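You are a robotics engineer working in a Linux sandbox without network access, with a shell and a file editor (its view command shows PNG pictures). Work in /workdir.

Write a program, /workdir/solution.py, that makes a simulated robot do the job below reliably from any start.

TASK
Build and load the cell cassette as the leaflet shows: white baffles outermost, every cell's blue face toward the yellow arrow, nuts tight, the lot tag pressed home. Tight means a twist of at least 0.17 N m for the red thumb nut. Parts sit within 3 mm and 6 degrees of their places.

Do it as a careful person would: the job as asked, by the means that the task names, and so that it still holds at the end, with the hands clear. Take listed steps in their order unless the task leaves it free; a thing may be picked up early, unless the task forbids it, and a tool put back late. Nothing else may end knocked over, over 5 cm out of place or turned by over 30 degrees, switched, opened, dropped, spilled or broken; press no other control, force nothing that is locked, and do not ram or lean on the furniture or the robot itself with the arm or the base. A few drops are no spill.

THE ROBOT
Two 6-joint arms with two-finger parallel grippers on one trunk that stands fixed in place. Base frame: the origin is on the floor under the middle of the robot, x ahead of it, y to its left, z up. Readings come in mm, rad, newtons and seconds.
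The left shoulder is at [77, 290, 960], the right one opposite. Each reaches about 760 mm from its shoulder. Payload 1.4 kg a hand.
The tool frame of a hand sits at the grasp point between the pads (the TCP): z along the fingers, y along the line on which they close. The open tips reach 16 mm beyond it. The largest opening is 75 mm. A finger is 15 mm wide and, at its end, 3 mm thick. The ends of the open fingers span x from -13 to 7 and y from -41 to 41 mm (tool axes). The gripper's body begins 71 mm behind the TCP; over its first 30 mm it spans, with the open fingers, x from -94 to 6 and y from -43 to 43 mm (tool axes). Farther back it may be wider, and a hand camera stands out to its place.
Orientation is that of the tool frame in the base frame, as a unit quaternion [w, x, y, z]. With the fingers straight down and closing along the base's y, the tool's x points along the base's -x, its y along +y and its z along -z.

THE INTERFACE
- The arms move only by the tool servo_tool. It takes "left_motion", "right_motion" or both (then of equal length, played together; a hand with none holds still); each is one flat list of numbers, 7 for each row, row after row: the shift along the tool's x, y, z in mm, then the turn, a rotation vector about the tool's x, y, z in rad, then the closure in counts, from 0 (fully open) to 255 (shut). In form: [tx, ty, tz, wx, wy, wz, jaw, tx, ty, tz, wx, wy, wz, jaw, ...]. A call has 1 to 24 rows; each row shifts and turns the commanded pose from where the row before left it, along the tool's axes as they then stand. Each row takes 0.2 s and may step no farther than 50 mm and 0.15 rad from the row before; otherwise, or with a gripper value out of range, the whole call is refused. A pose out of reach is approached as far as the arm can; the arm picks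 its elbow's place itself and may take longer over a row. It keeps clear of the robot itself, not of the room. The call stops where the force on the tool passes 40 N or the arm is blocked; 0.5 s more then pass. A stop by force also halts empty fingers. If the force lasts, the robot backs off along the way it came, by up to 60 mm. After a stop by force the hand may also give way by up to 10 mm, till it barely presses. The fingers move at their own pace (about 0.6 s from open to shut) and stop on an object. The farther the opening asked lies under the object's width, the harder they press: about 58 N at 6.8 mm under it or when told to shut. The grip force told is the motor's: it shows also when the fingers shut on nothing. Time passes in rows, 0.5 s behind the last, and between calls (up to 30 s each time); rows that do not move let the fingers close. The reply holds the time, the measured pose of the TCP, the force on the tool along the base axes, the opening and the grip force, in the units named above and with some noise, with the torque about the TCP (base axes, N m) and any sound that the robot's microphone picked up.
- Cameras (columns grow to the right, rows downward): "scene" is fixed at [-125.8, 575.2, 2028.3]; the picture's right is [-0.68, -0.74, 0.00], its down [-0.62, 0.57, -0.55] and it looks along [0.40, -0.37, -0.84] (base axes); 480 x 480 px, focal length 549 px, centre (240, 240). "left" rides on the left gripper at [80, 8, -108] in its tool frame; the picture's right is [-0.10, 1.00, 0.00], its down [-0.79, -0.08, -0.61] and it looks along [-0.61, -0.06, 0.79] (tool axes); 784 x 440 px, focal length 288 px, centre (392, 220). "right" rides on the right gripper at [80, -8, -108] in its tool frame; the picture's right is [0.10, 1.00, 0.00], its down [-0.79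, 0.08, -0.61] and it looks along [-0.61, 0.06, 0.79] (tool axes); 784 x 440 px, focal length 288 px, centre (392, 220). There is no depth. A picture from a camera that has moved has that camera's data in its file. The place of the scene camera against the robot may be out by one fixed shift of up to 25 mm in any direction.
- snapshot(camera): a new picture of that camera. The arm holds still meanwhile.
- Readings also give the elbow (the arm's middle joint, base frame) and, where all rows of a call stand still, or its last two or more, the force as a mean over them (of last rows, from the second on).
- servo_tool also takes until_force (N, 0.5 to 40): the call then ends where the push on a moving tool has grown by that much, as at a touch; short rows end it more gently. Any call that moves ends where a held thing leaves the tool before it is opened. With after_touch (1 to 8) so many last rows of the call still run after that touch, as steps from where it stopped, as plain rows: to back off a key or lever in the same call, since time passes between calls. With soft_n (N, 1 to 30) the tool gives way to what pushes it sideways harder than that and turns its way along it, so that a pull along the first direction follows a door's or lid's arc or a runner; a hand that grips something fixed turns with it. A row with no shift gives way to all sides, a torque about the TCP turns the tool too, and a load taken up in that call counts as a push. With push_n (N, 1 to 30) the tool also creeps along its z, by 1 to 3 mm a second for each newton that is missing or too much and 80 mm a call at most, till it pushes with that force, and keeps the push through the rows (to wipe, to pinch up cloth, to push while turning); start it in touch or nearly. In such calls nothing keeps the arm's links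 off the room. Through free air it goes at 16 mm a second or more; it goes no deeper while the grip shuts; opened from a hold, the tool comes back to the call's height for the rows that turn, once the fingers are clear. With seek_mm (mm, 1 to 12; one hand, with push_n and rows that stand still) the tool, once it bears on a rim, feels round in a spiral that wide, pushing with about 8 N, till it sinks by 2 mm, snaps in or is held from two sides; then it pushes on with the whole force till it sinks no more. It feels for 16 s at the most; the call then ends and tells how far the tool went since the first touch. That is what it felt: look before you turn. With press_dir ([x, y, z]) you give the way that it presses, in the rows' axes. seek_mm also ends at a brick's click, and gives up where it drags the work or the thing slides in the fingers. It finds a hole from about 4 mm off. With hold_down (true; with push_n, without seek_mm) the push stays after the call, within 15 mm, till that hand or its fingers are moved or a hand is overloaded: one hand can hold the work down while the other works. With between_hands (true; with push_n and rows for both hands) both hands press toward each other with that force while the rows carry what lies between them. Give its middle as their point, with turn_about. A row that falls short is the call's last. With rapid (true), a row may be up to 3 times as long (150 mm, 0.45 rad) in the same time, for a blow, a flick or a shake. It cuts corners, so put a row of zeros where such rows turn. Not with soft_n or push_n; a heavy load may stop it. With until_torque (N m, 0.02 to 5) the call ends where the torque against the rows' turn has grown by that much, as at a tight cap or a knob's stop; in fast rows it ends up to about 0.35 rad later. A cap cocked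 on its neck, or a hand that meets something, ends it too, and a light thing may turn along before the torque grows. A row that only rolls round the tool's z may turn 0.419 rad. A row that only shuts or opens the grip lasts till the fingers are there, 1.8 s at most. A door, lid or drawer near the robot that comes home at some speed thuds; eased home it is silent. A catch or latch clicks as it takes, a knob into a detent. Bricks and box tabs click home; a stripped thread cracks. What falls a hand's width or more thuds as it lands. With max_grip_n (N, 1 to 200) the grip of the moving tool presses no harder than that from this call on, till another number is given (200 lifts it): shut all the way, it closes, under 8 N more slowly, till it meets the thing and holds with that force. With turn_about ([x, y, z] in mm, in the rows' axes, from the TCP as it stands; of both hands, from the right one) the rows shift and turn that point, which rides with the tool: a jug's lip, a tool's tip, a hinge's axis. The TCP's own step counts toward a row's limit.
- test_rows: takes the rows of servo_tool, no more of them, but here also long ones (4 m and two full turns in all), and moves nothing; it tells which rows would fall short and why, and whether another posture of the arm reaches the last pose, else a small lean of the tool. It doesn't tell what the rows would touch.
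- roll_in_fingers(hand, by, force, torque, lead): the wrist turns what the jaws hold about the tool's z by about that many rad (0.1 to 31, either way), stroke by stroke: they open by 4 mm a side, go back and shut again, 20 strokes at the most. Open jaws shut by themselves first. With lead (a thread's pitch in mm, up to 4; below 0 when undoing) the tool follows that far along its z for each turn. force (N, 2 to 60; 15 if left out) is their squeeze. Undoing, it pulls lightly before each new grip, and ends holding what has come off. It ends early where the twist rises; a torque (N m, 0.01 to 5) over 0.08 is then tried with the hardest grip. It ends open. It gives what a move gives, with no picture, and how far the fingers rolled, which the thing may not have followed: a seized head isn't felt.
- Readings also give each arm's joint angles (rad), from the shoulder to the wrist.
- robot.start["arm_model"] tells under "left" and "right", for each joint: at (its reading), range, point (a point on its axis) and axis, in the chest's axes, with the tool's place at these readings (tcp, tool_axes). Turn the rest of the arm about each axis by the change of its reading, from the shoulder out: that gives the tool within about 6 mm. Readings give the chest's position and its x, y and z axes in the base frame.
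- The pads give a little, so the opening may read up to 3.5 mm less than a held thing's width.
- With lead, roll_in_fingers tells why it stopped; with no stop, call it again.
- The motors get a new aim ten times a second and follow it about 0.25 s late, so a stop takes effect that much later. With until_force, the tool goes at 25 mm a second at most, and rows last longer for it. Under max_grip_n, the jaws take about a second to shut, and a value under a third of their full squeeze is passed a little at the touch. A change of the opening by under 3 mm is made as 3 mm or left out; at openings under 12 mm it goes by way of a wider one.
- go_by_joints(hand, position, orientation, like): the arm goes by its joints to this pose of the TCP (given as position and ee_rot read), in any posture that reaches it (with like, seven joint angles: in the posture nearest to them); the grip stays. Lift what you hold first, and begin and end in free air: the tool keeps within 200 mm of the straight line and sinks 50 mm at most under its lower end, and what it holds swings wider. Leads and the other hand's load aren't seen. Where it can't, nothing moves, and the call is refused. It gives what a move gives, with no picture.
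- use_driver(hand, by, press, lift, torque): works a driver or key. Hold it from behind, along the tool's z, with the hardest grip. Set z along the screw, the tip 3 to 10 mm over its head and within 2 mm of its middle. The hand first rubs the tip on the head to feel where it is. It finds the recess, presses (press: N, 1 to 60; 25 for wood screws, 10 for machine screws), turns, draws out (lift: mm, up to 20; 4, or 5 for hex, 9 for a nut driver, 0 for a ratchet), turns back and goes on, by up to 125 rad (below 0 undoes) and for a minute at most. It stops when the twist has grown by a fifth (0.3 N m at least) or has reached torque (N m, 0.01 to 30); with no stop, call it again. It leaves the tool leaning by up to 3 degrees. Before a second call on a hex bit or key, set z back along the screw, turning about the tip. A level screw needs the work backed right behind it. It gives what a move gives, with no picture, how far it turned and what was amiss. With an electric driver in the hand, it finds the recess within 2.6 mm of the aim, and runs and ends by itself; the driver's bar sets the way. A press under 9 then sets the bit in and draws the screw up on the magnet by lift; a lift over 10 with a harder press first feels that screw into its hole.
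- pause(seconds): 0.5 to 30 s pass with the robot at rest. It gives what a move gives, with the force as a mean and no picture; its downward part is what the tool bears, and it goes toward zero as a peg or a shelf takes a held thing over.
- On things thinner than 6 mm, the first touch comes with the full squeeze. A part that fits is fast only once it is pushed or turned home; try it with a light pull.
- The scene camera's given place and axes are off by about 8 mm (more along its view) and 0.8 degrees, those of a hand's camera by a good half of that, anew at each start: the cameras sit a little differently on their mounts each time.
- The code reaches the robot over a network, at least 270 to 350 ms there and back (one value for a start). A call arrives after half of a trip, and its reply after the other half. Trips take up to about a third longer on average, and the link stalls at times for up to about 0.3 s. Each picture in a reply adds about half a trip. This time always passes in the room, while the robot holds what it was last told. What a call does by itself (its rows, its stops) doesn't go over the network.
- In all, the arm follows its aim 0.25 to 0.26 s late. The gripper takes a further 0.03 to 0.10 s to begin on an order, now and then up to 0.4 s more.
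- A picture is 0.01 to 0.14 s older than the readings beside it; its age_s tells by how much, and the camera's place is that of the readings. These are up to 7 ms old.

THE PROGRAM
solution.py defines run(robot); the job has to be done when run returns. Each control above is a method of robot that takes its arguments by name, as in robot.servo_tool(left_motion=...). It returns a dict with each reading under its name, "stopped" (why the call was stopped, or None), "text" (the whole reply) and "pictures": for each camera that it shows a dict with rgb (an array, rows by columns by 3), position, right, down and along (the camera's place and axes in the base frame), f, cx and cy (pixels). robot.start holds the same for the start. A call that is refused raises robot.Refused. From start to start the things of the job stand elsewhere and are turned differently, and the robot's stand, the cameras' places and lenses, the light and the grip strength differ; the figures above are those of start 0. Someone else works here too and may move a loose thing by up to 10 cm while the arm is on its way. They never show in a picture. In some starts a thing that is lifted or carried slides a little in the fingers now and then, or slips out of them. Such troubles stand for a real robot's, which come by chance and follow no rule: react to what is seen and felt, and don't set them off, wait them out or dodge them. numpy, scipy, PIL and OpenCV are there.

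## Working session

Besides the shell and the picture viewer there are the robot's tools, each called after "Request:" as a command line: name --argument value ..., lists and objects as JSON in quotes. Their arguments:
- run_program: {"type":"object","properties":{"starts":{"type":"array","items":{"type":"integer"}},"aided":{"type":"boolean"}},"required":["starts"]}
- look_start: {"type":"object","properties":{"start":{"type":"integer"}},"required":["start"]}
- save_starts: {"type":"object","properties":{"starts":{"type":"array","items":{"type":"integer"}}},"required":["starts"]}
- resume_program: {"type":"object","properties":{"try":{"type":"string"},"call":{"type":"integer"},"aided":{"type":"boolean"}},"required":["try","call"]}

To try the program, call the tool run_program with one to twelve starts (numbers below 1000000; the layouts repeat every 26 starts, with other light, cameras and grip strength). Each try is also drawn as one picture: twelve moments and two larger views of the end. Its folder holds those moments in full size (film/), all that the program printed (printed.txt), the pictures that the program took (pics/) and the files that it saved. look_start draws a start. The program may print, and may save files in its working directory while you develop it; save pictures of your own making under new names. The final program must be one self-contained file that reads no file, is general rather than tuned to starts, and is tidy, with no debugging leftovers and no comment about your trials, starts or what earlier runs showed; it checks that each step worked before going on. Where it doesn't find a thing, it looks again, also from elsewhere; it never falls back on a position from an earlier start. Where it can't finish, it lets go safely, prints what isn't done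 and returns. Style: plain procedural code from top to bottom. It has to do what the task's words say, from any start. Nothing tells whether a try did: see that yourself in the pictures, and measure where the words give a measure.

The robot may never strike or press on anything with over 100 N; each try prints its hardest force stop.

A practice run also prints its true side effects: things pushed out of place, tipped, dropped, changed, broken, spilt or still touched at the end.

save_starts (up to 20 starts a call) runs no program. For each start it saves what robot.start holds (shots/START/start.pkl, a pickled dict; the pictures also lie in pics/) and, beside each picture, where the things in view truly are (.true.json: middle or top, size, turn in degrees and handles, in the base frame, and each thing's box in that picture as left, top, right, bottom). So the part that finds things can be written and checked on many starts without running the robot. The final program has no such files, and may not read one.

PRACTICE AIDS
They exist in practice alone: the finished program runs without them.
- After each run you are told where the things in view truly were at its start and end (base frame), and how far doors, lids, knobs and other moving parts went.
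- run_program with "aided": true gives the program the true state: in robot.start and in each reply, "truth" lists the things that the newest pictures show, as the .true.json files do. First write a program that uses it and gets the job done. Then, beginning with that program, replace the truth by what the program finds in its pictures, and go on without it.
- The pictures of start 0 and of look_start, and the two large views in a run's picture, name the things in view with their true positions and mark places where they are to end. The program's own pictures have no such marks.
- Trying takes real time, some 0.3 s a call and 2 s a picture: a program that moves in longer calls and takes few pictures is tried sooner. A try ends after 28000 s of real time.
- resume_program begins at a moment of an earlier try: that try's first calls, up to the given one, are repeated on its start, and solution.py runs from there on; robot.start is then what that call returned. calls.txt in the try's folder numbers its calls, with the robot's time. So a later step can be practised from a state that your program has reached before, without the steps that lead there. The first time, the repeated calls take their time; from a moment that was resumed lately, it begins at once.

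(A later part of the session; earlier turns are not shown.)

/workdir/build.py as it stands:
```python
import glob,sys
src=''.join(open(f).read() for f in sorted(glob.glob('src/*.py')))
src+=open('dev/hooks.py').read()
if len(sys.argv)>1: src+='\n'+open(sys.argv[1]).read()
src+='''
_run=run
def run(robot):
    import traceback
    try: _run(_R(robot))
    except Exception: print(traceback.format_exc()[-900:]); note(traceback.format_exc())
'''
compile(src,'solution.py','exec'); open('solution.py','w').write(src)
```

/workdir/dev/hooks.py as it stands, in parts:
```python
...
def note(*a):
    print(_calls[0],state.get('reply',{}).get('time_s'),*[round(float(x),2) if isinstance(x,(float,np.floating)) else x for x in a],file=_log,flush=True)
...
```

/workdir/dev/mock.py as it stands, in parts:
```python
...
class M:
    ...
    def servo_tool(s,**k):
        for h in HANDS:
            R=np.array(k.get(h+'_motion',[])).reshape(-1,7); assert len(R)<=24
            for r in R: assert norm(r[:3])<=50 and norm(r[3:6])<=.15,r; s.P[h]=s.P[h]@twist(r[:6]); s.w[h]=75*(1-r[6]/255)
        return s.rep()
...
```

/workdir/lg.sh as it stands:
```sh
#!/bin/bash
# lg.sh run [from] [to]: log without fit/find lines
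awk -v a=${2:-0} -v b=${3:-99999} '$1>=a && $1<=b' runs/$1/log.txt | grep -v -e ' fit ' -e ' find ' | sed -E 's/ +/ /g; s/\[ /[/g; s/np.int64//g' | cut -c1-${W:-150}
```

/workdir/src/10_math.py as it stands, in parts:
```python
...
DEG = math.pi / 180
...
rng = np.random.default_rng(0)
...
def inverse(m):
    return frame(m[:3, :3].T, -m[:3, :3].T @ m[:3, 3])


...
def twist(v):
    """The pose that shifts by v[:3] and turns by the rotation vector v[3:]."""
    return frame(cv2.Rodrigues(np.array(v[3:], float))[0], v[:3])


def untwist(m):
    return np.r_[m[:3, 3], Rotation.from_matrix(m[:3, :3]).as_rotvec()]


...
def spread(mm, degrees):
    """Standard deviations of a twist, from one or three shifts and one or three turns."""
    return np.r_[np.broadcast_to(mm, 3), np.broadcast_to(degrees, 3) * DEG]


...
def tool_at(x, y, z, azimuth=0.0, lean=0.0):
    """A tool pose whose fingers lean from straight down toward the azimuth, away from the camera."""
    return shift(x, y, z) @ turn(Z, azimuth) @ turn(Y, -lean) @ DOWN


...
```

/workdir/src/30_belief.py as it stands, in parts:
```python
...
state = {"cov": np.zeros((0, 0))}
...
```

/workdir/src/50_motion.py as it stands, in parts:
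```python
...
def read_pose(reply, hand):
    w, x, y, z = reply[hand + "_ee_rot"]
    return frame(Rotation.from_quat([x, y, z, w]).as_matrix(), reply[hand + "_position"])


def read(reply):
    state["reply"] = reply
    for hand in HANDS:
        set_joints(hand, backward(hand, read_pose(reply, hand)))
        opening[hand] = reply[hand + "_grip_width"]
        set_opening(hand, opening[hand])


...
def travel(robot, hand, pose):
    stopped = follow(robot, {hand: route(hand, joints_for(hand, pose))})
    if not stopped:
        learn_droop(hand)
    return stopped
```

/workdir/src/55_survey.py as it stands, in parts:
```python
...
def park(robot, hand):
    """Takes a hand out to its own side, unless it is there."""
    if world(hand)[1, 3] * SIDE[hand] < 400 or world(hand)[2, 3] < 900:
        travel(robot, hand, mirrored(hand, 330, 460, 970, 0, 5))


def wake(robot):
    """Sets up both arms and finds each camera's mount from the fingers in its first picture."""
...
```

View /workdir/v/a.png

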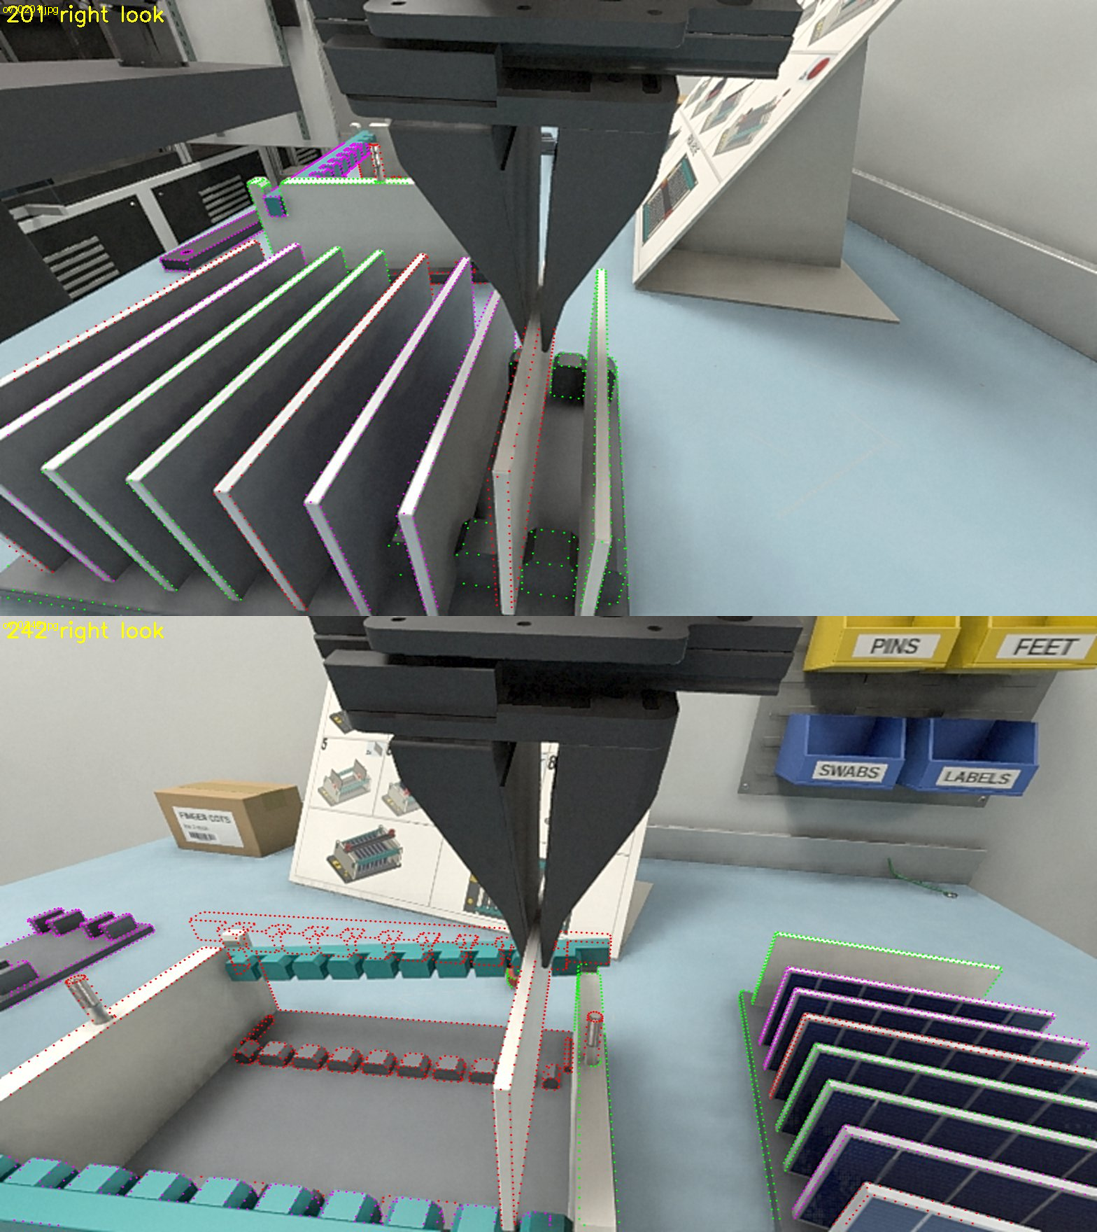

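```bash
cd /workdir && cat > exp/e9.py <<'E'
def run(robot):
    wake(robot); h='left'; park(robot,'right'); T=tool_at(400,60,880,0,20*DEG); travel(robot,h,T)
    def rows(R):
        R=np.array(R,float); read(robot.servo_tool(left_motion=np.c_[R,np.zeros(len(R))].ravel().tolist()))
    def home():
        rows([[0,0,-6,0,0,0]]*4+[[0,0,4,0,0,0]]*6+[[0]*6]*3); return read_pose(state['reply'],h)
    def rep(tag):
        b=home(); note(tag,untwist(inverse(A[0])@b)*(1,1,1,1e3,1e3,1e3)); A[0]=b
    A=[home()]
    for i in range(3): rep('none')
    for i in range(4): rows([[.04,0,0,0,.0004,0]]*24)
    rep('small 3.84mm 38mrad')
    for i in range(4): rows([[-.06,0,0,0,-.0006,0]]*24)
    rep('small -5.76mm -58mrad')
    for k in range(4):
        for i in range(2): rows([[0,0,0,0,.02,0],[0,0,0,0,-.02,0]]*12)
        rep('rock y')
    for k in range(4):
        for i in range(2):
            P=[np.eye(4)]+[twist(rng.normal(size=6)*spread(4,1)) for _ in range(23)]+[np.eye(4)]
            rows([untwist(inverse(a)@b) for a,b in zip(P,P[1:])])
        rep('random')
    for k in range(4):
        for i in range(8):
            P=[np.eye(4)]+[twist(rng.normal(size=6)*spread(4,1)) for _ in range(2)]+[np.eye(4)]
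            rows([untwist(inverse(a)@b) for a,b in zip(P,P[1:])])
        rep('random short')
    for k in range(3):
        for i in range(8): rows([[0]*6])
        rep('zeros')
E
python build.py exp/e9.py
```

```text
(no output)
```

Request:
run_program --starts '[7]'

```text
start 7: the program ran to its end; ended at 286 s after 102 calls; force stops 0; side effects: none; picture: runs/018_start7/film.png
truly, at the start (base frame, mm): cassette base middle [439.0, 101.0, 790.0], turned -84.0 degrees; end plate middle [529.0, 486.0, 781.0], turned -85.0 degrees; side comb middle [495.0, 307.0, 747.0], turned 0.0 degrees; end plate middle [534.0, 432.0, 781.0], turned -85.0 degrees; side comb middle [454.0, 350.0, 747.0], turned 1.0 degrees; baffle plate middle [567.0, -202.0, 780.0], turned -96.0 degrees; half-cut solar cell middle [414.0, -185.0, 780.0], turned -96.0 degrees; half-cut solar cell middle [435.0, -187.0, 780.0], turned -96.0 degrees; half-cut solar cell middle [457.0, -190.0, 780.0], turned -96.0 degrees; half-cut solar cell middle [479.0, -192.0, 780.0], turned -96.0 degrees; half-cut solar cell middle [501.0, -195.0, 780.0], turned -96.0 degrees; half-cut solar cell middle [523.0, -197.0, 780.0], turned -96.0 degrees; half-cut solar cell middle [545.0, -200.0, 780.0], turned -96.0 degrees; baffle plate middle [588.0, -204.0, 780.0], turned -96.0 degrees; locking bar middle [289.0, 99.0, 745.0], turned -94.0 degrees; red thumb nut middle [301.0, -208.0, 747.0], turned -78.0 degrees
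truly, at the end (base frame, mm): cassette base middle [439.0, 101.0, 790.0], turned -84.0 degrees; end plate middle [529.0, 486.0, 781.0], turned -85.0 degrees; side comb middle [495.0, 307.0, 747.0], turned 0.0 degrees; end plate middle [534.0, 432.0, 781.0], turned -85.0 degrees; side comb middle [454.0, 350.0, 747.0], turned 1.0 degrees; baffle plate middle [567.0, -202.0, 780.0], turned -96.0 degrees; half-cut solar cell middle [414.0, -185.0, 780.0], turned -96.0 degrees; half-cut solar cell middle [435.0, -187.0, 780.0], turned -96.0 degrees; half-cut solar cell middle [457.0, -190.0, 780.0], turned -96.0 degrees; half-cut solar cell middle [479.0, -192.0, 780.0], turned -96.0 degrees; half-cut solar cell middle [501.0, -195.0, 780.0], turned -96.0 degrees; half-cut solar cell middle [523.0, -197.0, 780.0], turned -96.0 degrees; half-cut solar cell middle [545.0, -200.0, 780.0], turned -96.0 degrees; baffle plate middle [588.0, -204.0, 780.0], turned -96.0 degrees; locking bar middle [289.0, 99.0, 745.0], turned -94.0 degrees; red thumb nut middle [301.0, -208.0, 747.0], turned -78.0 degrees
```

```bash
cd /workdir && W=200 ./lg.sh 018_start7 | cut -d' ' -f3-
```

```text
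none [-0.31 -0.7 -1.16 0. 0. 0. ]
none [0.11 0.2 -0.57 0. 0. 0. ]
none [0.73 0.8 0.27 0. -1.97 -0. ]
small 3.84mm 38mrad [-0.97 0.6 0.57 -7.94 28.26 1.4 ]
small -5.76mm -58mrad [-6.83 0.38 0.7 4.32 -36.5 1.18]
rock y [-2.08 -0.6 -0.72 5.91 -3.93 -1.08]
rock y [-0.16 -0. -1.54 0. -1.97 0. ]
rock y [-0.06 -0.9 1.52 -0.36 -0.36 -1.97]
rock y [0.48 0.2 -0.72 0.36 0. 1.97]
random [-0.37 1.5 1.85 -12.16 -3.95 0.21]
random [0.62 0.12 -1.74 9.83 0.02 -1.83]
random [-1.12 -1.2 -0.96 -0.36 -1.97 -1.97]
random [-0.34 2.19 3.03 -7.48 -3.95 3.44]
random short [-0.04 -2.48 -2.05 1.96 3.93 -0.36]
random short [0.21 0.11 -0.83 5.9 -3.92 -1.12]
random short [0.02 -0.3 0.32 -2.34 3.93 -1.59]
random short [1.08 -1. 0.55 6.63 1.98 2.83]
zeros [-0.07 0.4 0.67 -2.33 -0.01 -1.6 ]
zeros [0.46 0.5 -0.18 0. 0. 0. ]
zeros [0.32 0.8 0.84 0. 0. 0. ]
```

```bash
cd /workdir && ls -la . src dev exp && wc -l src/*.py
```

```text
.:
total 152676
drwxr-xr-x 10 agent agent     4096 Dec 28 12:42 .
drwxr-xr-x 22 root  root      4096 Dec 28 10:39 ..
-rw-r--r--  1 agent agent      414 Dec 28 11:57 build.py
-rw-r--r--  1 agent agent      480 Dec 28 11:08 crop.py
drwxr-xr-x  2 agent agent     4096 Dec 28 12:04 dev
drwxr-xr-x  2 agent agent     4096 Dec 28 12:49 exp
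-rw-r--r--  1 agent agent     4094 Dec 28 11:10 fitgeo.py
-rw-r--r--  1 agent agent 83250905 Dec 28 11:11 g1.pkl
-rw-r--r--  1 agent agent 72888833 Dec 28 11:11 g2.pkl
-rw-r--r--  1 agent agent     5023 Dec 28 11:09 geo.py
-rw-r--r--  1 agent agent     1484 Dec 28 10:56 kin.py
-rw-r--r--  1 agent agent     1068 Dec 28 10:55 kin0.py
-rwxr-xr-x  1 agent agent      230 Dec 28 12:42 lg.sh
-rw-r--r--  1 agent agent     1916 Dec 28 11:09 mdl.py
-rw-r--r--  1 agent agent      693 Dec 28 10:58 mont.py
drwxr-xr-x  2 agent agent     4096 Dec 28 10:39 pics
drwxr-xr-x 44 agent agent     4096 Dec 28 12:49 runs
drwxr-xr-x 28 agent agent     4096 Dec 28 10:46 shots
-rw-r--r--  1 agent agent    65107 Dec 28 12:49 solution.py
drwxr-xr-x  2 agent agent     4096 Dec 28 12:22 src
drwxr-xr-x  3 agent agent     4096 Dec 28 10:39 start0
-rw-r--r--  1 agent agent      572 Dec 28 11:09 t1.py
-rw-r--r--  1 agent agent      420 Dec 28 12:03 t10.py
-rw-r--r--  1 agent agent      713 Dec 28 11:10 t2.py
-rw-r--r--  1 agent agent      979 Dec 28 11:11 t3.py
-rw-r--r--  1 agent agent     1669 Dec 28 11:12 t4.py
-rw-r--r--  1 agent agent     1274 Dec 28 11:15 t5.py
-rw-r--r--  1 agent agent     1186 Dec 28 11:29 t6.py
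-rw-r--r--  1 agent agent     1362 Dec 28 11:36 t7.py
-rw-r--r--  1 agent agent      937 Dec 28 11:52 t8.py
-rw-r--r--  1 agent agent      223 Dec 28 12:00 t9.py
-rw-r--r--  1 agent agent     1044 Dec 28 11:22 top.py
drwxr-xr-x  2 agent agent     4096 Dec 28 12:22 v

dev:
total 136524
drwxr-xr-x  2 agent agent      4096 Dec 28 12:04 .
drwxr-xr-x 10 agent agent      4096 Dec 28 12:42 ..
-rw-r--r--  1 agent agent      2264 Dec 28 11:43 bun.py
-rw-r--r--  1 agent agent      4569 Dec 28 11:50 dims.py
-rw-r--r--  1 agent agent      2350 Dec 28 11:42 fing.py
-rw-r--r--  1 agent agent      3074 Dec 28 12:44 hooks.py
-rw-r--r--  1 agent agent      1648 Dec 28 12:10 lib.py
-rw-r--r--  1 agent agent      1089 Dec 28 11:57 mock.py
-rw-r--r--  1 agent agent      1363 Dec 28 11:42 p1.pkl
-rw-r--r--  1 agent agent      2533 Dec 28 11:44 p2.pkl
-rw-r--r--  1 agent agent      2560 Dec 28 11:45 p3.pkl
-rw-r--r--  1 agent agent      2560 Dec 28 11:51 p4.pkl
-rw-r--r--  1 agent agent      3942 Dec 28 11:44 par.py
-rw-r--r--  1 agent agent       784 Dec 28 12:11 replay_survey.py
-rw-r--r--  1 agent agent      1131 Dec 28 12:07 st.py
-rw-r--r--  1 agent agent 139727837 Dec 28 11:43 v7.pkl

exp:
total 56
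drwxr-xr-x  2 agent agent 4096 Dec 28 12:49 .
drwxr-xr-x 10 agent agent 4096 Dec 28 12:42 ..
-rw-r--r--  1 agent agent 3309 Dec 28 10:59 base.py
-rw-r--r--  1 agent agent  761 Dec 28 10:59 e1.py
-rw-r--r--  1 agent agent 2171 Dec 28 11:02 e2.py
-rw-r--r--  1 agent agent 1310 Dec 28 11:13 e3.py
-rw-r--r--  1 agent agent 1375 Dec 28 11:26 e4.py
-rw-r--r--  1 agent agent 1077 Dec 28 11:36 e5.py
-rw-r--r--  1 agent agent  953 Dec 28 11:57 e6.py
-rw-r--r--  1 agent agent  956 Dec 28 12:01 e7.py
-rw-r--r--  1 agent agent 1313 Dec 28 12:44 e8.py
-rw-r--r--  1 agent agent 1351 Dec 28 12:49 e9.py
-rw-r--r--  1 agent agent 1536 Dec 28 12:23 s1.py
-rw-r--r--  1 agent agent  176 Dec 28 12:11 survey.py

src:
total 88
drwxr-xr-x  2 agent agent  4096 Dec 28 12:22 .
drwxr-xr-x 10 agent agent  4096 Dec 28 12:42 ..
-rw-r--r--  1 agent agent  4564 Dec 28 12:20 10_math.py
-rw-r--r--  1 agent agent  7494 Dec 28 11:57 20_shapes.py
-rw-r--r--  1 agent agent  7122 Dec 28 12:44 30_belief.py
-rw-r--r--  1 agent agent 12944 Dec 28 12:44 40_vision.py
-rw-r--r--  1 agent agent  8479 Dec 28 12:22 45_find.py
-rw-r--r--  1 agent agent  8557 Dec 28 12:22 50_motion.py
-rw-r--r--  1 agent agent  2688 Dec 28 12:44 55_survey.py
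-rw-r--r--  1 agent agent  3843 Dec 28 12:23 60_plan.py
-rw-r--r--  1 agent agent  3837 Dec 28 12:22 70_skills.py
-rw-r--r--  1 agent agent   992 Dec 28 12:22 80_job.py
  140 src/10_math.py
  140 src/20_shapes.py
  190 src/30_belief.py
  259 src/40_vision.py
  171 src/45_find.py
  201 src/50_motion.py
   70 src/55_survey.py
   78 src/60_plan.py
  110 src/70_skills.py
   19 src/80_job.py
 1378 total
```

```bash
cd /workdir && cat src/00* src/10_math.py src/20_shapes.py
```

```text
"""Builds and loads the cell cassette.

Every part has a small model made of convex solids. The hand cameras fit these models to the edges
and colours in their pictures, and one Kalman filter keeps the poses of the parts together with the
errors of the arms and of the camera mounts. Lengths are in mm, angles in rad unless they say
otherwise, and a pose is a 4 x 4 matrix.
"""
import itertools
import math

import cv2
import numpy as np
from scipy.spatial import ConvexHull
from scipy.spatial.transform import Rotation

HANDS = ("left", "right")
SIDE = {"left": 1, "right": -1}
OTHER = {"left": "right", "right": "left"}
TABLE = 740.0
DEG = math.pi / 180
X, Y, Z = 0, 1, 2
rng = np.random.default_rng(0)


# ---------------------------------------------------------------- poses

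def frame(rot, at):
    m = np.eye(4)
    m[:3, :3], m[:3, 3] = rot, at
    return m


def shift(x=0.0, y=0.0, z=0.0):
    m = np.eye(4)
    m[:3, 3] = x, y, z
    return m


def turn(axis, angle):
    i, j = (axis + 1) % 3, (axis + 2) % 3
    m = np.eye(4)
    m[i, i] = m[j, j] = math.cos(angle)
    m[j, i] = math.sin(angle)
    m[i, j] = -m[j, i]
    return m


def on_table(x, y, yaw):
    return shift(x, y, TABLE) @ turn(Z, yaw)


def inverse(m):
    return frame(m[:3, :3].T, -m[:3, :3].T @ m[:3, 3])


def carry(m, points):
    return np.asarray(points, float) @ m[:3, :3].T + m[:3, 3]


def twist(v):
    """The pose that shifts by v[:3] and turns by the rotation vector v[3:]."""
    return frame(cv2.Rodrigues(np.array(v[3:], float))[0], v[:3])


def untwist(m):
    return np.r_[m[:3, 3], Rotation.from_matrix(m[:3, :3]).as_rotvec()]


def adjoint(m):
    """Carries a small twist from the frame m into the frame in which m is given."""
    a = np.zeros((6, 6))
    a[:3, :3] = a[3:, 3:] = m[:3, :3]
    a[:3, 3:] = np.cross(m[:3, 3], m[:3, :3].T).T
    return a


def heading(m):
    return math.atan2(m[1, 0], m[0, 0])


def wrap(angle):
    return (angle + math.pi) % (2 * math.pi) - math.pi


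def norm(v, axis=-1):
    return np.linalg.norm(v, axis=axis)


def spread(mm, degrees):
    """Standard deviations of a twist, from one or three shifts and one or three turns."""
    return np.r_[np.broadcast_to(mm, 3), np.broadcast_to(degrees, 3) * DEG]


DOWN = turn(Y, math.pi)


def tool_at(x, y, z, azimuth=0.0, lean=0.0):
    """A tool pose whose fingers lean from straight down toward the azimuth, away from the camera."""
    return shift(x, y, z) @ turn(Z, azimuth) @ turn(Y, -lean) @ DOWN


# ---------------------------------------------------------------- kinematics

UPPER_ARM, FOREARM, FOREARM_BEND = 264.0, math.hypot(245, 60), math.atan2(60, 245)
LOWEST = np.array([-2.0, -1.3, 0.42, -1.38, 0.2, -1.92])
HIGHEST = np.array([2.4, 1.9, 2.8, 1.40, 2.94, 1.92])


def forward(hand, q):
    """The pose of the TCP as the robot reckons it from the six joints."""
    s = SIDE[hand]
    return (shift(60, 300 * s, 960) @ turn(Z, -s * q[0]) @ shift(20) @ turn(Y, q[1]) @ shift(z=UPPER_ARM)
            @ turn(Y, q[2] - math.pi / 2) @ shift(245, 0, 60) @ turn(Y, q[3] - math.pi / 2) @ shift(z=-74)
            @ turn(X, s * (q[4] - math.pi / 2)) @ turn(Z, s * q[5]) @ DOWN @ shift(44, 0, 166.3))


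def backward(hand, tool):
    """The joints for one or many poses of the TCP. Beyond reach the elbow comes out below its straight angle."""
    s = SIDE[hand]
    tx, tz = np.moveaxis(tool[..., :3, 0], -1, 0), np.moveaxis(tool[..., :3, 2], -1, 0)
    wx, wy, wz = np.moveaxis(tool[..., :3, :] @ (-44, 0, -166.3, 1) - (60, 300 * s, 960), -1, 0)
    azimuth = np.arctan2(wy, wx)
    ca, sa = np.cos(azimuth), np.sin(azimuth)
    side = np.arcsin(np.clip(ca * tz[1] - sa * tz[0], -1, 1))
    pitch = np.arctan2(ca * tz[0] + sa * tz[1], -tz[2])
    cp, sp = np.cos(pitch), np.sin(pitch)
    out, up = np.hypot(wx, wy) - 74 * sp - 20, wz + 74 * cp
    cosine = (out ** 2 + up ** 2 - UPPER_ARM ** 2 - FOREARM ** 2) / (2 * UPPER_ARM * FOREARM)
    bend = np.arccos(np.clip(cosine, -1, 1))
    shoulder = np.arctan2(out, up) - np.arctan2(FOREARM * np.sin(bend), UPPER_ARM + FOREARM * np.cos(bend))
    elbow = bend + FOREARM_BEND - np.maximum(0, cosine - 1)
    level = np.array([-cp * ca, -cp * sa, -sp])
    roll = np.arctan2((tx * np.cross(tz, level, axis=0)).sum(0), (tx * level).sum(0))
    return np.stack([-s * azimuth, shoulder, elbow, math.pi - pitch - shoulder - elbow,
                     math.pi / 2 + s * side, -s * roll], -1)


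def leeway(q):
    """How far the joints stay inside their working range."""
    return np.minimum(q - LOWEST, HIGHEST - q).min(-1)


# ---------------------------------------------------------------- models

COLOURS = ("dark", "white", "teal", "red", "yellow", "blue", "table", "grey")


def box(x0, x1, y0, y1, z0, z1):
    return list(itertools.product((x0, x1), (y0, y1), (z0, z1)))


def slab(x, y, z0, z1):
    return box(-x, x, -y, y, z0, z1)


def tooth(x0, x1, y0, y1, z0, z1, cut0, cut1, rise):
    """A box whose top edges at both x ends are chamfered."""
    return box(x0, x1, y0, y1, z0, z1 - rise) + [(x, y, z1) for x in (x0 + cut0, x1 - cut1) for y in (y0, y1)]


def across(points):
    return [(y, x, z) for x, y, z in points]


def circle(x, y, z, radius, n=24):
    return [(x + radius * math.cos(a), y + radius * math.sin(a), z) for a in np.arange(n) * 2 * math.pi / n]


def rod(x, radius, z0, z1, n=24):
    return circle(x, 0, z0, radius, n) + circle(x, 0, z1, radius, n)


def teeth(y0, y1, z0, z1):
    """A row of teeth that leaves nine slots."""
    return [tooth(max(22 * k + 2.5, -100), min(22 * k + 19.5, 100), y0, y1, z0, z1,
                  3 * (k > -5), 3 * (k < 4), 4) for k in range(-5, 5)]


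def inside(planes, points, margin=1e-6):
    return (points @ planes[:, :3].T + planes[:, 3] < margin).all(1)


def skin(points, gap):
    """Points all over the surface of a convex solid, about a gap apart."""
    hull = ConvexHull(np.array(points, float))
    found = []
    for a, b, c in hull.points[hull.simplices]:
        n = math.ceil(max(norm(a - b), norm(b - c), norm(c - a)) / gap * 2)
        i, j = np.tril_indices(n + 1)
        found.append(a + np.outer(i / n, b - a) + np.outer(j / n, c - b))
    found = np.concatenate([hull.points] + found)
    return found[np.unique((found / gap).round(), axis=0, return_index=True)[1]]


def model(solids, marks=(), step=4.0, sharp=0.85):
    """Prepares a model from convex solids and drawn outlines, each given as (points, colour).

    A colour may be a dict by face normal. The edges are sampled; each sample has a probe inside
    both of its faces, where the picture should show that face's colour.
    """
    hulls = [ConvexHull(np.array(points, float)) for points, _ in solids]
    planes = [np.unique(hull.equations.round(7), axis=0) for hull in hulls]
    lines = []
    for hull, (_, colour) in zip(hulls, solids):
        for i, j in np.ndindex(hull.neighbors.shape):
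            other = hull.neighbors[i, j]
            normals = hull.equations[[i, other], :3]
            if other > i and normals[0] @ normals[1] < 0.99999:
                a, b = hull.points[np.delete(hull.simplices[i], j)]
                inward = np.cross(normals, b - a) / norm(b - a)
                inward *= -np.sign((inward * normals[::-1]).sum(1))[:, None]
                paint = [colour.get(tuple(n.round().astype(int))) if isinstance(colour, dict) else colour
                         for n in normals]
                inward *= np.minimum(((hull.points - a) @ inward.T).max(0) / 2, 7)[:, None]
                lines.append((a, b, normals, inward, paint, False))
    for points, colour in marks:
        points = np.array(points, float)
        for a, b in zip(points, np.roll(points, -1, 0)):
            inward = 2 * np.cross((0, 0, 1), b - a) / norm(b - a)
            lines.append((a, b, np.eye(3)[[2, 2]], np.array([inward, inward]), [colour, None], True))
    rows = []
    for a, b, normals, inward, paint, drawn in lines:
        n = max(1, round(norm(b - a) / step))
        paint = [COLOURS.index(c) if c else -1 for c in paint]
        rows += [(a + (b - a) * (k + 0.5) / n, (b - a) / n, normals, inward, paint, drawn) for k in range(n)]
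    at, along, normals, inward, paint, drawn = (np.array(column) for column in zip(*rows))
    ring = [at + 0.2 * (math.cos(a) * normals[:, 0] + math.sin(a) * inward[:, 0] / norm(inward[:, :1]))
            for a in np.arange(24) * math.pi / 12 + 0.01]
    buried = sum(np.any([inside(p, r) for p in planes], 0).astype(int) for r in ring)
    smooth = ~drawn & ((normals[:, 0] * normals[:, 1]).sum(1) > sharp)
    keep = drawn | (buried < 12) | (~smooth & (buried > 12) & (buried < 23))
    probes = at[:, None] + inward
    covered = np.any([inside(p, (probes + 0.2 * normals).reshape(-1, 3)) for p in planes], 0)
    paint[covered.reshape(-1, 2)] = -1
    boxes = np.array([(hull.min_bound, hull.max_bound) for hull in hulls])
    return {"at": at[keep], "along": along[keep], "normals": normals[keep], "probes": probes[keep],
            "paint": paint[keep], "smooth": smooth[keep], "planes": planes, "boxes": boxes,
            "low": boxes.min((0, 1)), "high": boxes.max((0, 1)), "solids": [hull.points for hull in hulls],
            "skin": np.concatenate([skin(hull.points, 2.5 * step) for hull in hulls])}


def base_model():
    solids = [(box(-156, 130, -84, 84, 0, 10), "dark"), (box(-156, -126, -84, 84, 10, 16), "dark")]
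    for k in (-1, 1):
        solids += [(t, None) for t in teeth(35 * k, 45 * k, 10, 20)]
        solids.append((rod(STUD * k, 3, 10, STUD_TOP - 0.6, 16), None))
        for x in (-STUD, STUD):
            solids.append((tooth(x + 6.5, x + 11.5, 48 * k, 72 * k, 10, 16, 2.5, 0, 3), None))
            solids.append((tooth(x - 11.5, x - 6.5, 48 * k, 72 * k, 10, 16, 0, 2.5, 3), None))
    label = [(-154, -5, 16.1), (-128, -5, 16.1), (-128, 45.4, 16.1), (-154, 45.4, 16.1)]
    return model(solids, [(label, "yellow"), (circle(*TAG_HOLE, 16.1, 4.4, 12), None)])


def finger_model(k):
    """A finger whose pad lies in the plane y = 0 and whose back is on the side k."""
    knuckle = [(9.2, 6.2 * k, -15.1), (9.2, 0, -15.1), (-20.9, 0, -7.4)]
    tip = [(8.2, 1.8 * k, 12.7), (8.2, 0, 12.7), (-3, 2 * k, 14.9), (-3, 0, 14.9), (-16.8, 0, -0.5), (-16.8, 3 * k, -0.5)]
    root = [(9.1, 22.1 * k, -52.8), (-50, 0, -52), (9.1, 22.1 * k, -61.7), (9.2, 0, -61.7), (-57, 0, -61.7),
            (-57, 22.1 * k, -61.7)]
    return model([(tip + knuckle, "dark"), (knuckle + root, "dark")], step=2, sharp=-2)


STUD, STUD_TOP, PITCH, TAG_HOLE = 114.0, 101.0, 22.0, (-141.3, -55.3)
UP, FRONT, BACK = (0, 0, 1), (-1, 0, 0), (1, 0, 0)
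MODELS = {
    "base": base_model(),
    "rack": model([(slab(104, 70, 0, 8), "dark")] + [(t, None) for k in (-1, 1) for t in teeth(40.5 * k, 50.5 * k, 8, 29)]),
    "stand": model([(slab(45, 60, 0, 8), "dark")] + [(box(x + 6.5 * i, x + 12.5 * i, 28 * k, 52 * k, 8, 23.5), "dark")
                                                     for x, i, k in itertools.product((-27, 27), (-1, 1), (-1, 1))]),
    "block": model([(slab(18, 18, 0, 16), "dark")], [(circle(0, 0, 16.1, 4.9, 12), None)], step=3),
    "end plate": model([(solid, {UP: "white"}) for solid in (
        slab(6, 84, 0, 44), across(tooth(-65, 65, -6, 6, 44, 66, 2, 2, 3)), across(tooth(76, 84, -6, 6, 44, 66, 2, 0, 3)),
        across(tooth(-84, -76, -6, 6, 44, 66, 0, 2, 3)))], [(circle(0, 0, 66.1, 3.5, 12), None)], step=3),
    "comb": model([(solid, "teal") for solid in [box(-124, 124, -8.9, 0.9, 0, 14)] + teeth(0.9, 9, 0, 14)], step=3),
    "cell": model([(slab(2, 64, 0, 64), {UP: "white", FRONT: "blue", BACK: "grey"})], step=3),
    "baffle": model([(slab(2, 64, 0, 64), {UP: "white", FRONT: "grey", BACK: "grey"})], step=3),
    "bar": model([(slab(128, 11, 0, 10), "dark")], [(circle(k * STUD, 0, 10.1, 3.8, 12), None) for k in (-1, 1)]),
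    "nut": model([(rod(0, 12.5, 5, 14), "red")], [(circle(0, 0, 14.1, 3.3, 12), None)], step=3),
    "tag": model([(rod(0, 8.3, 0, 13), "yellow"), (rod(0, 3.8, -9, 0, 16) + circle(0, 0, -11, 2.4, 16), "yellow")], step=2),
}cat: 'src/00*': No such file or directory
```

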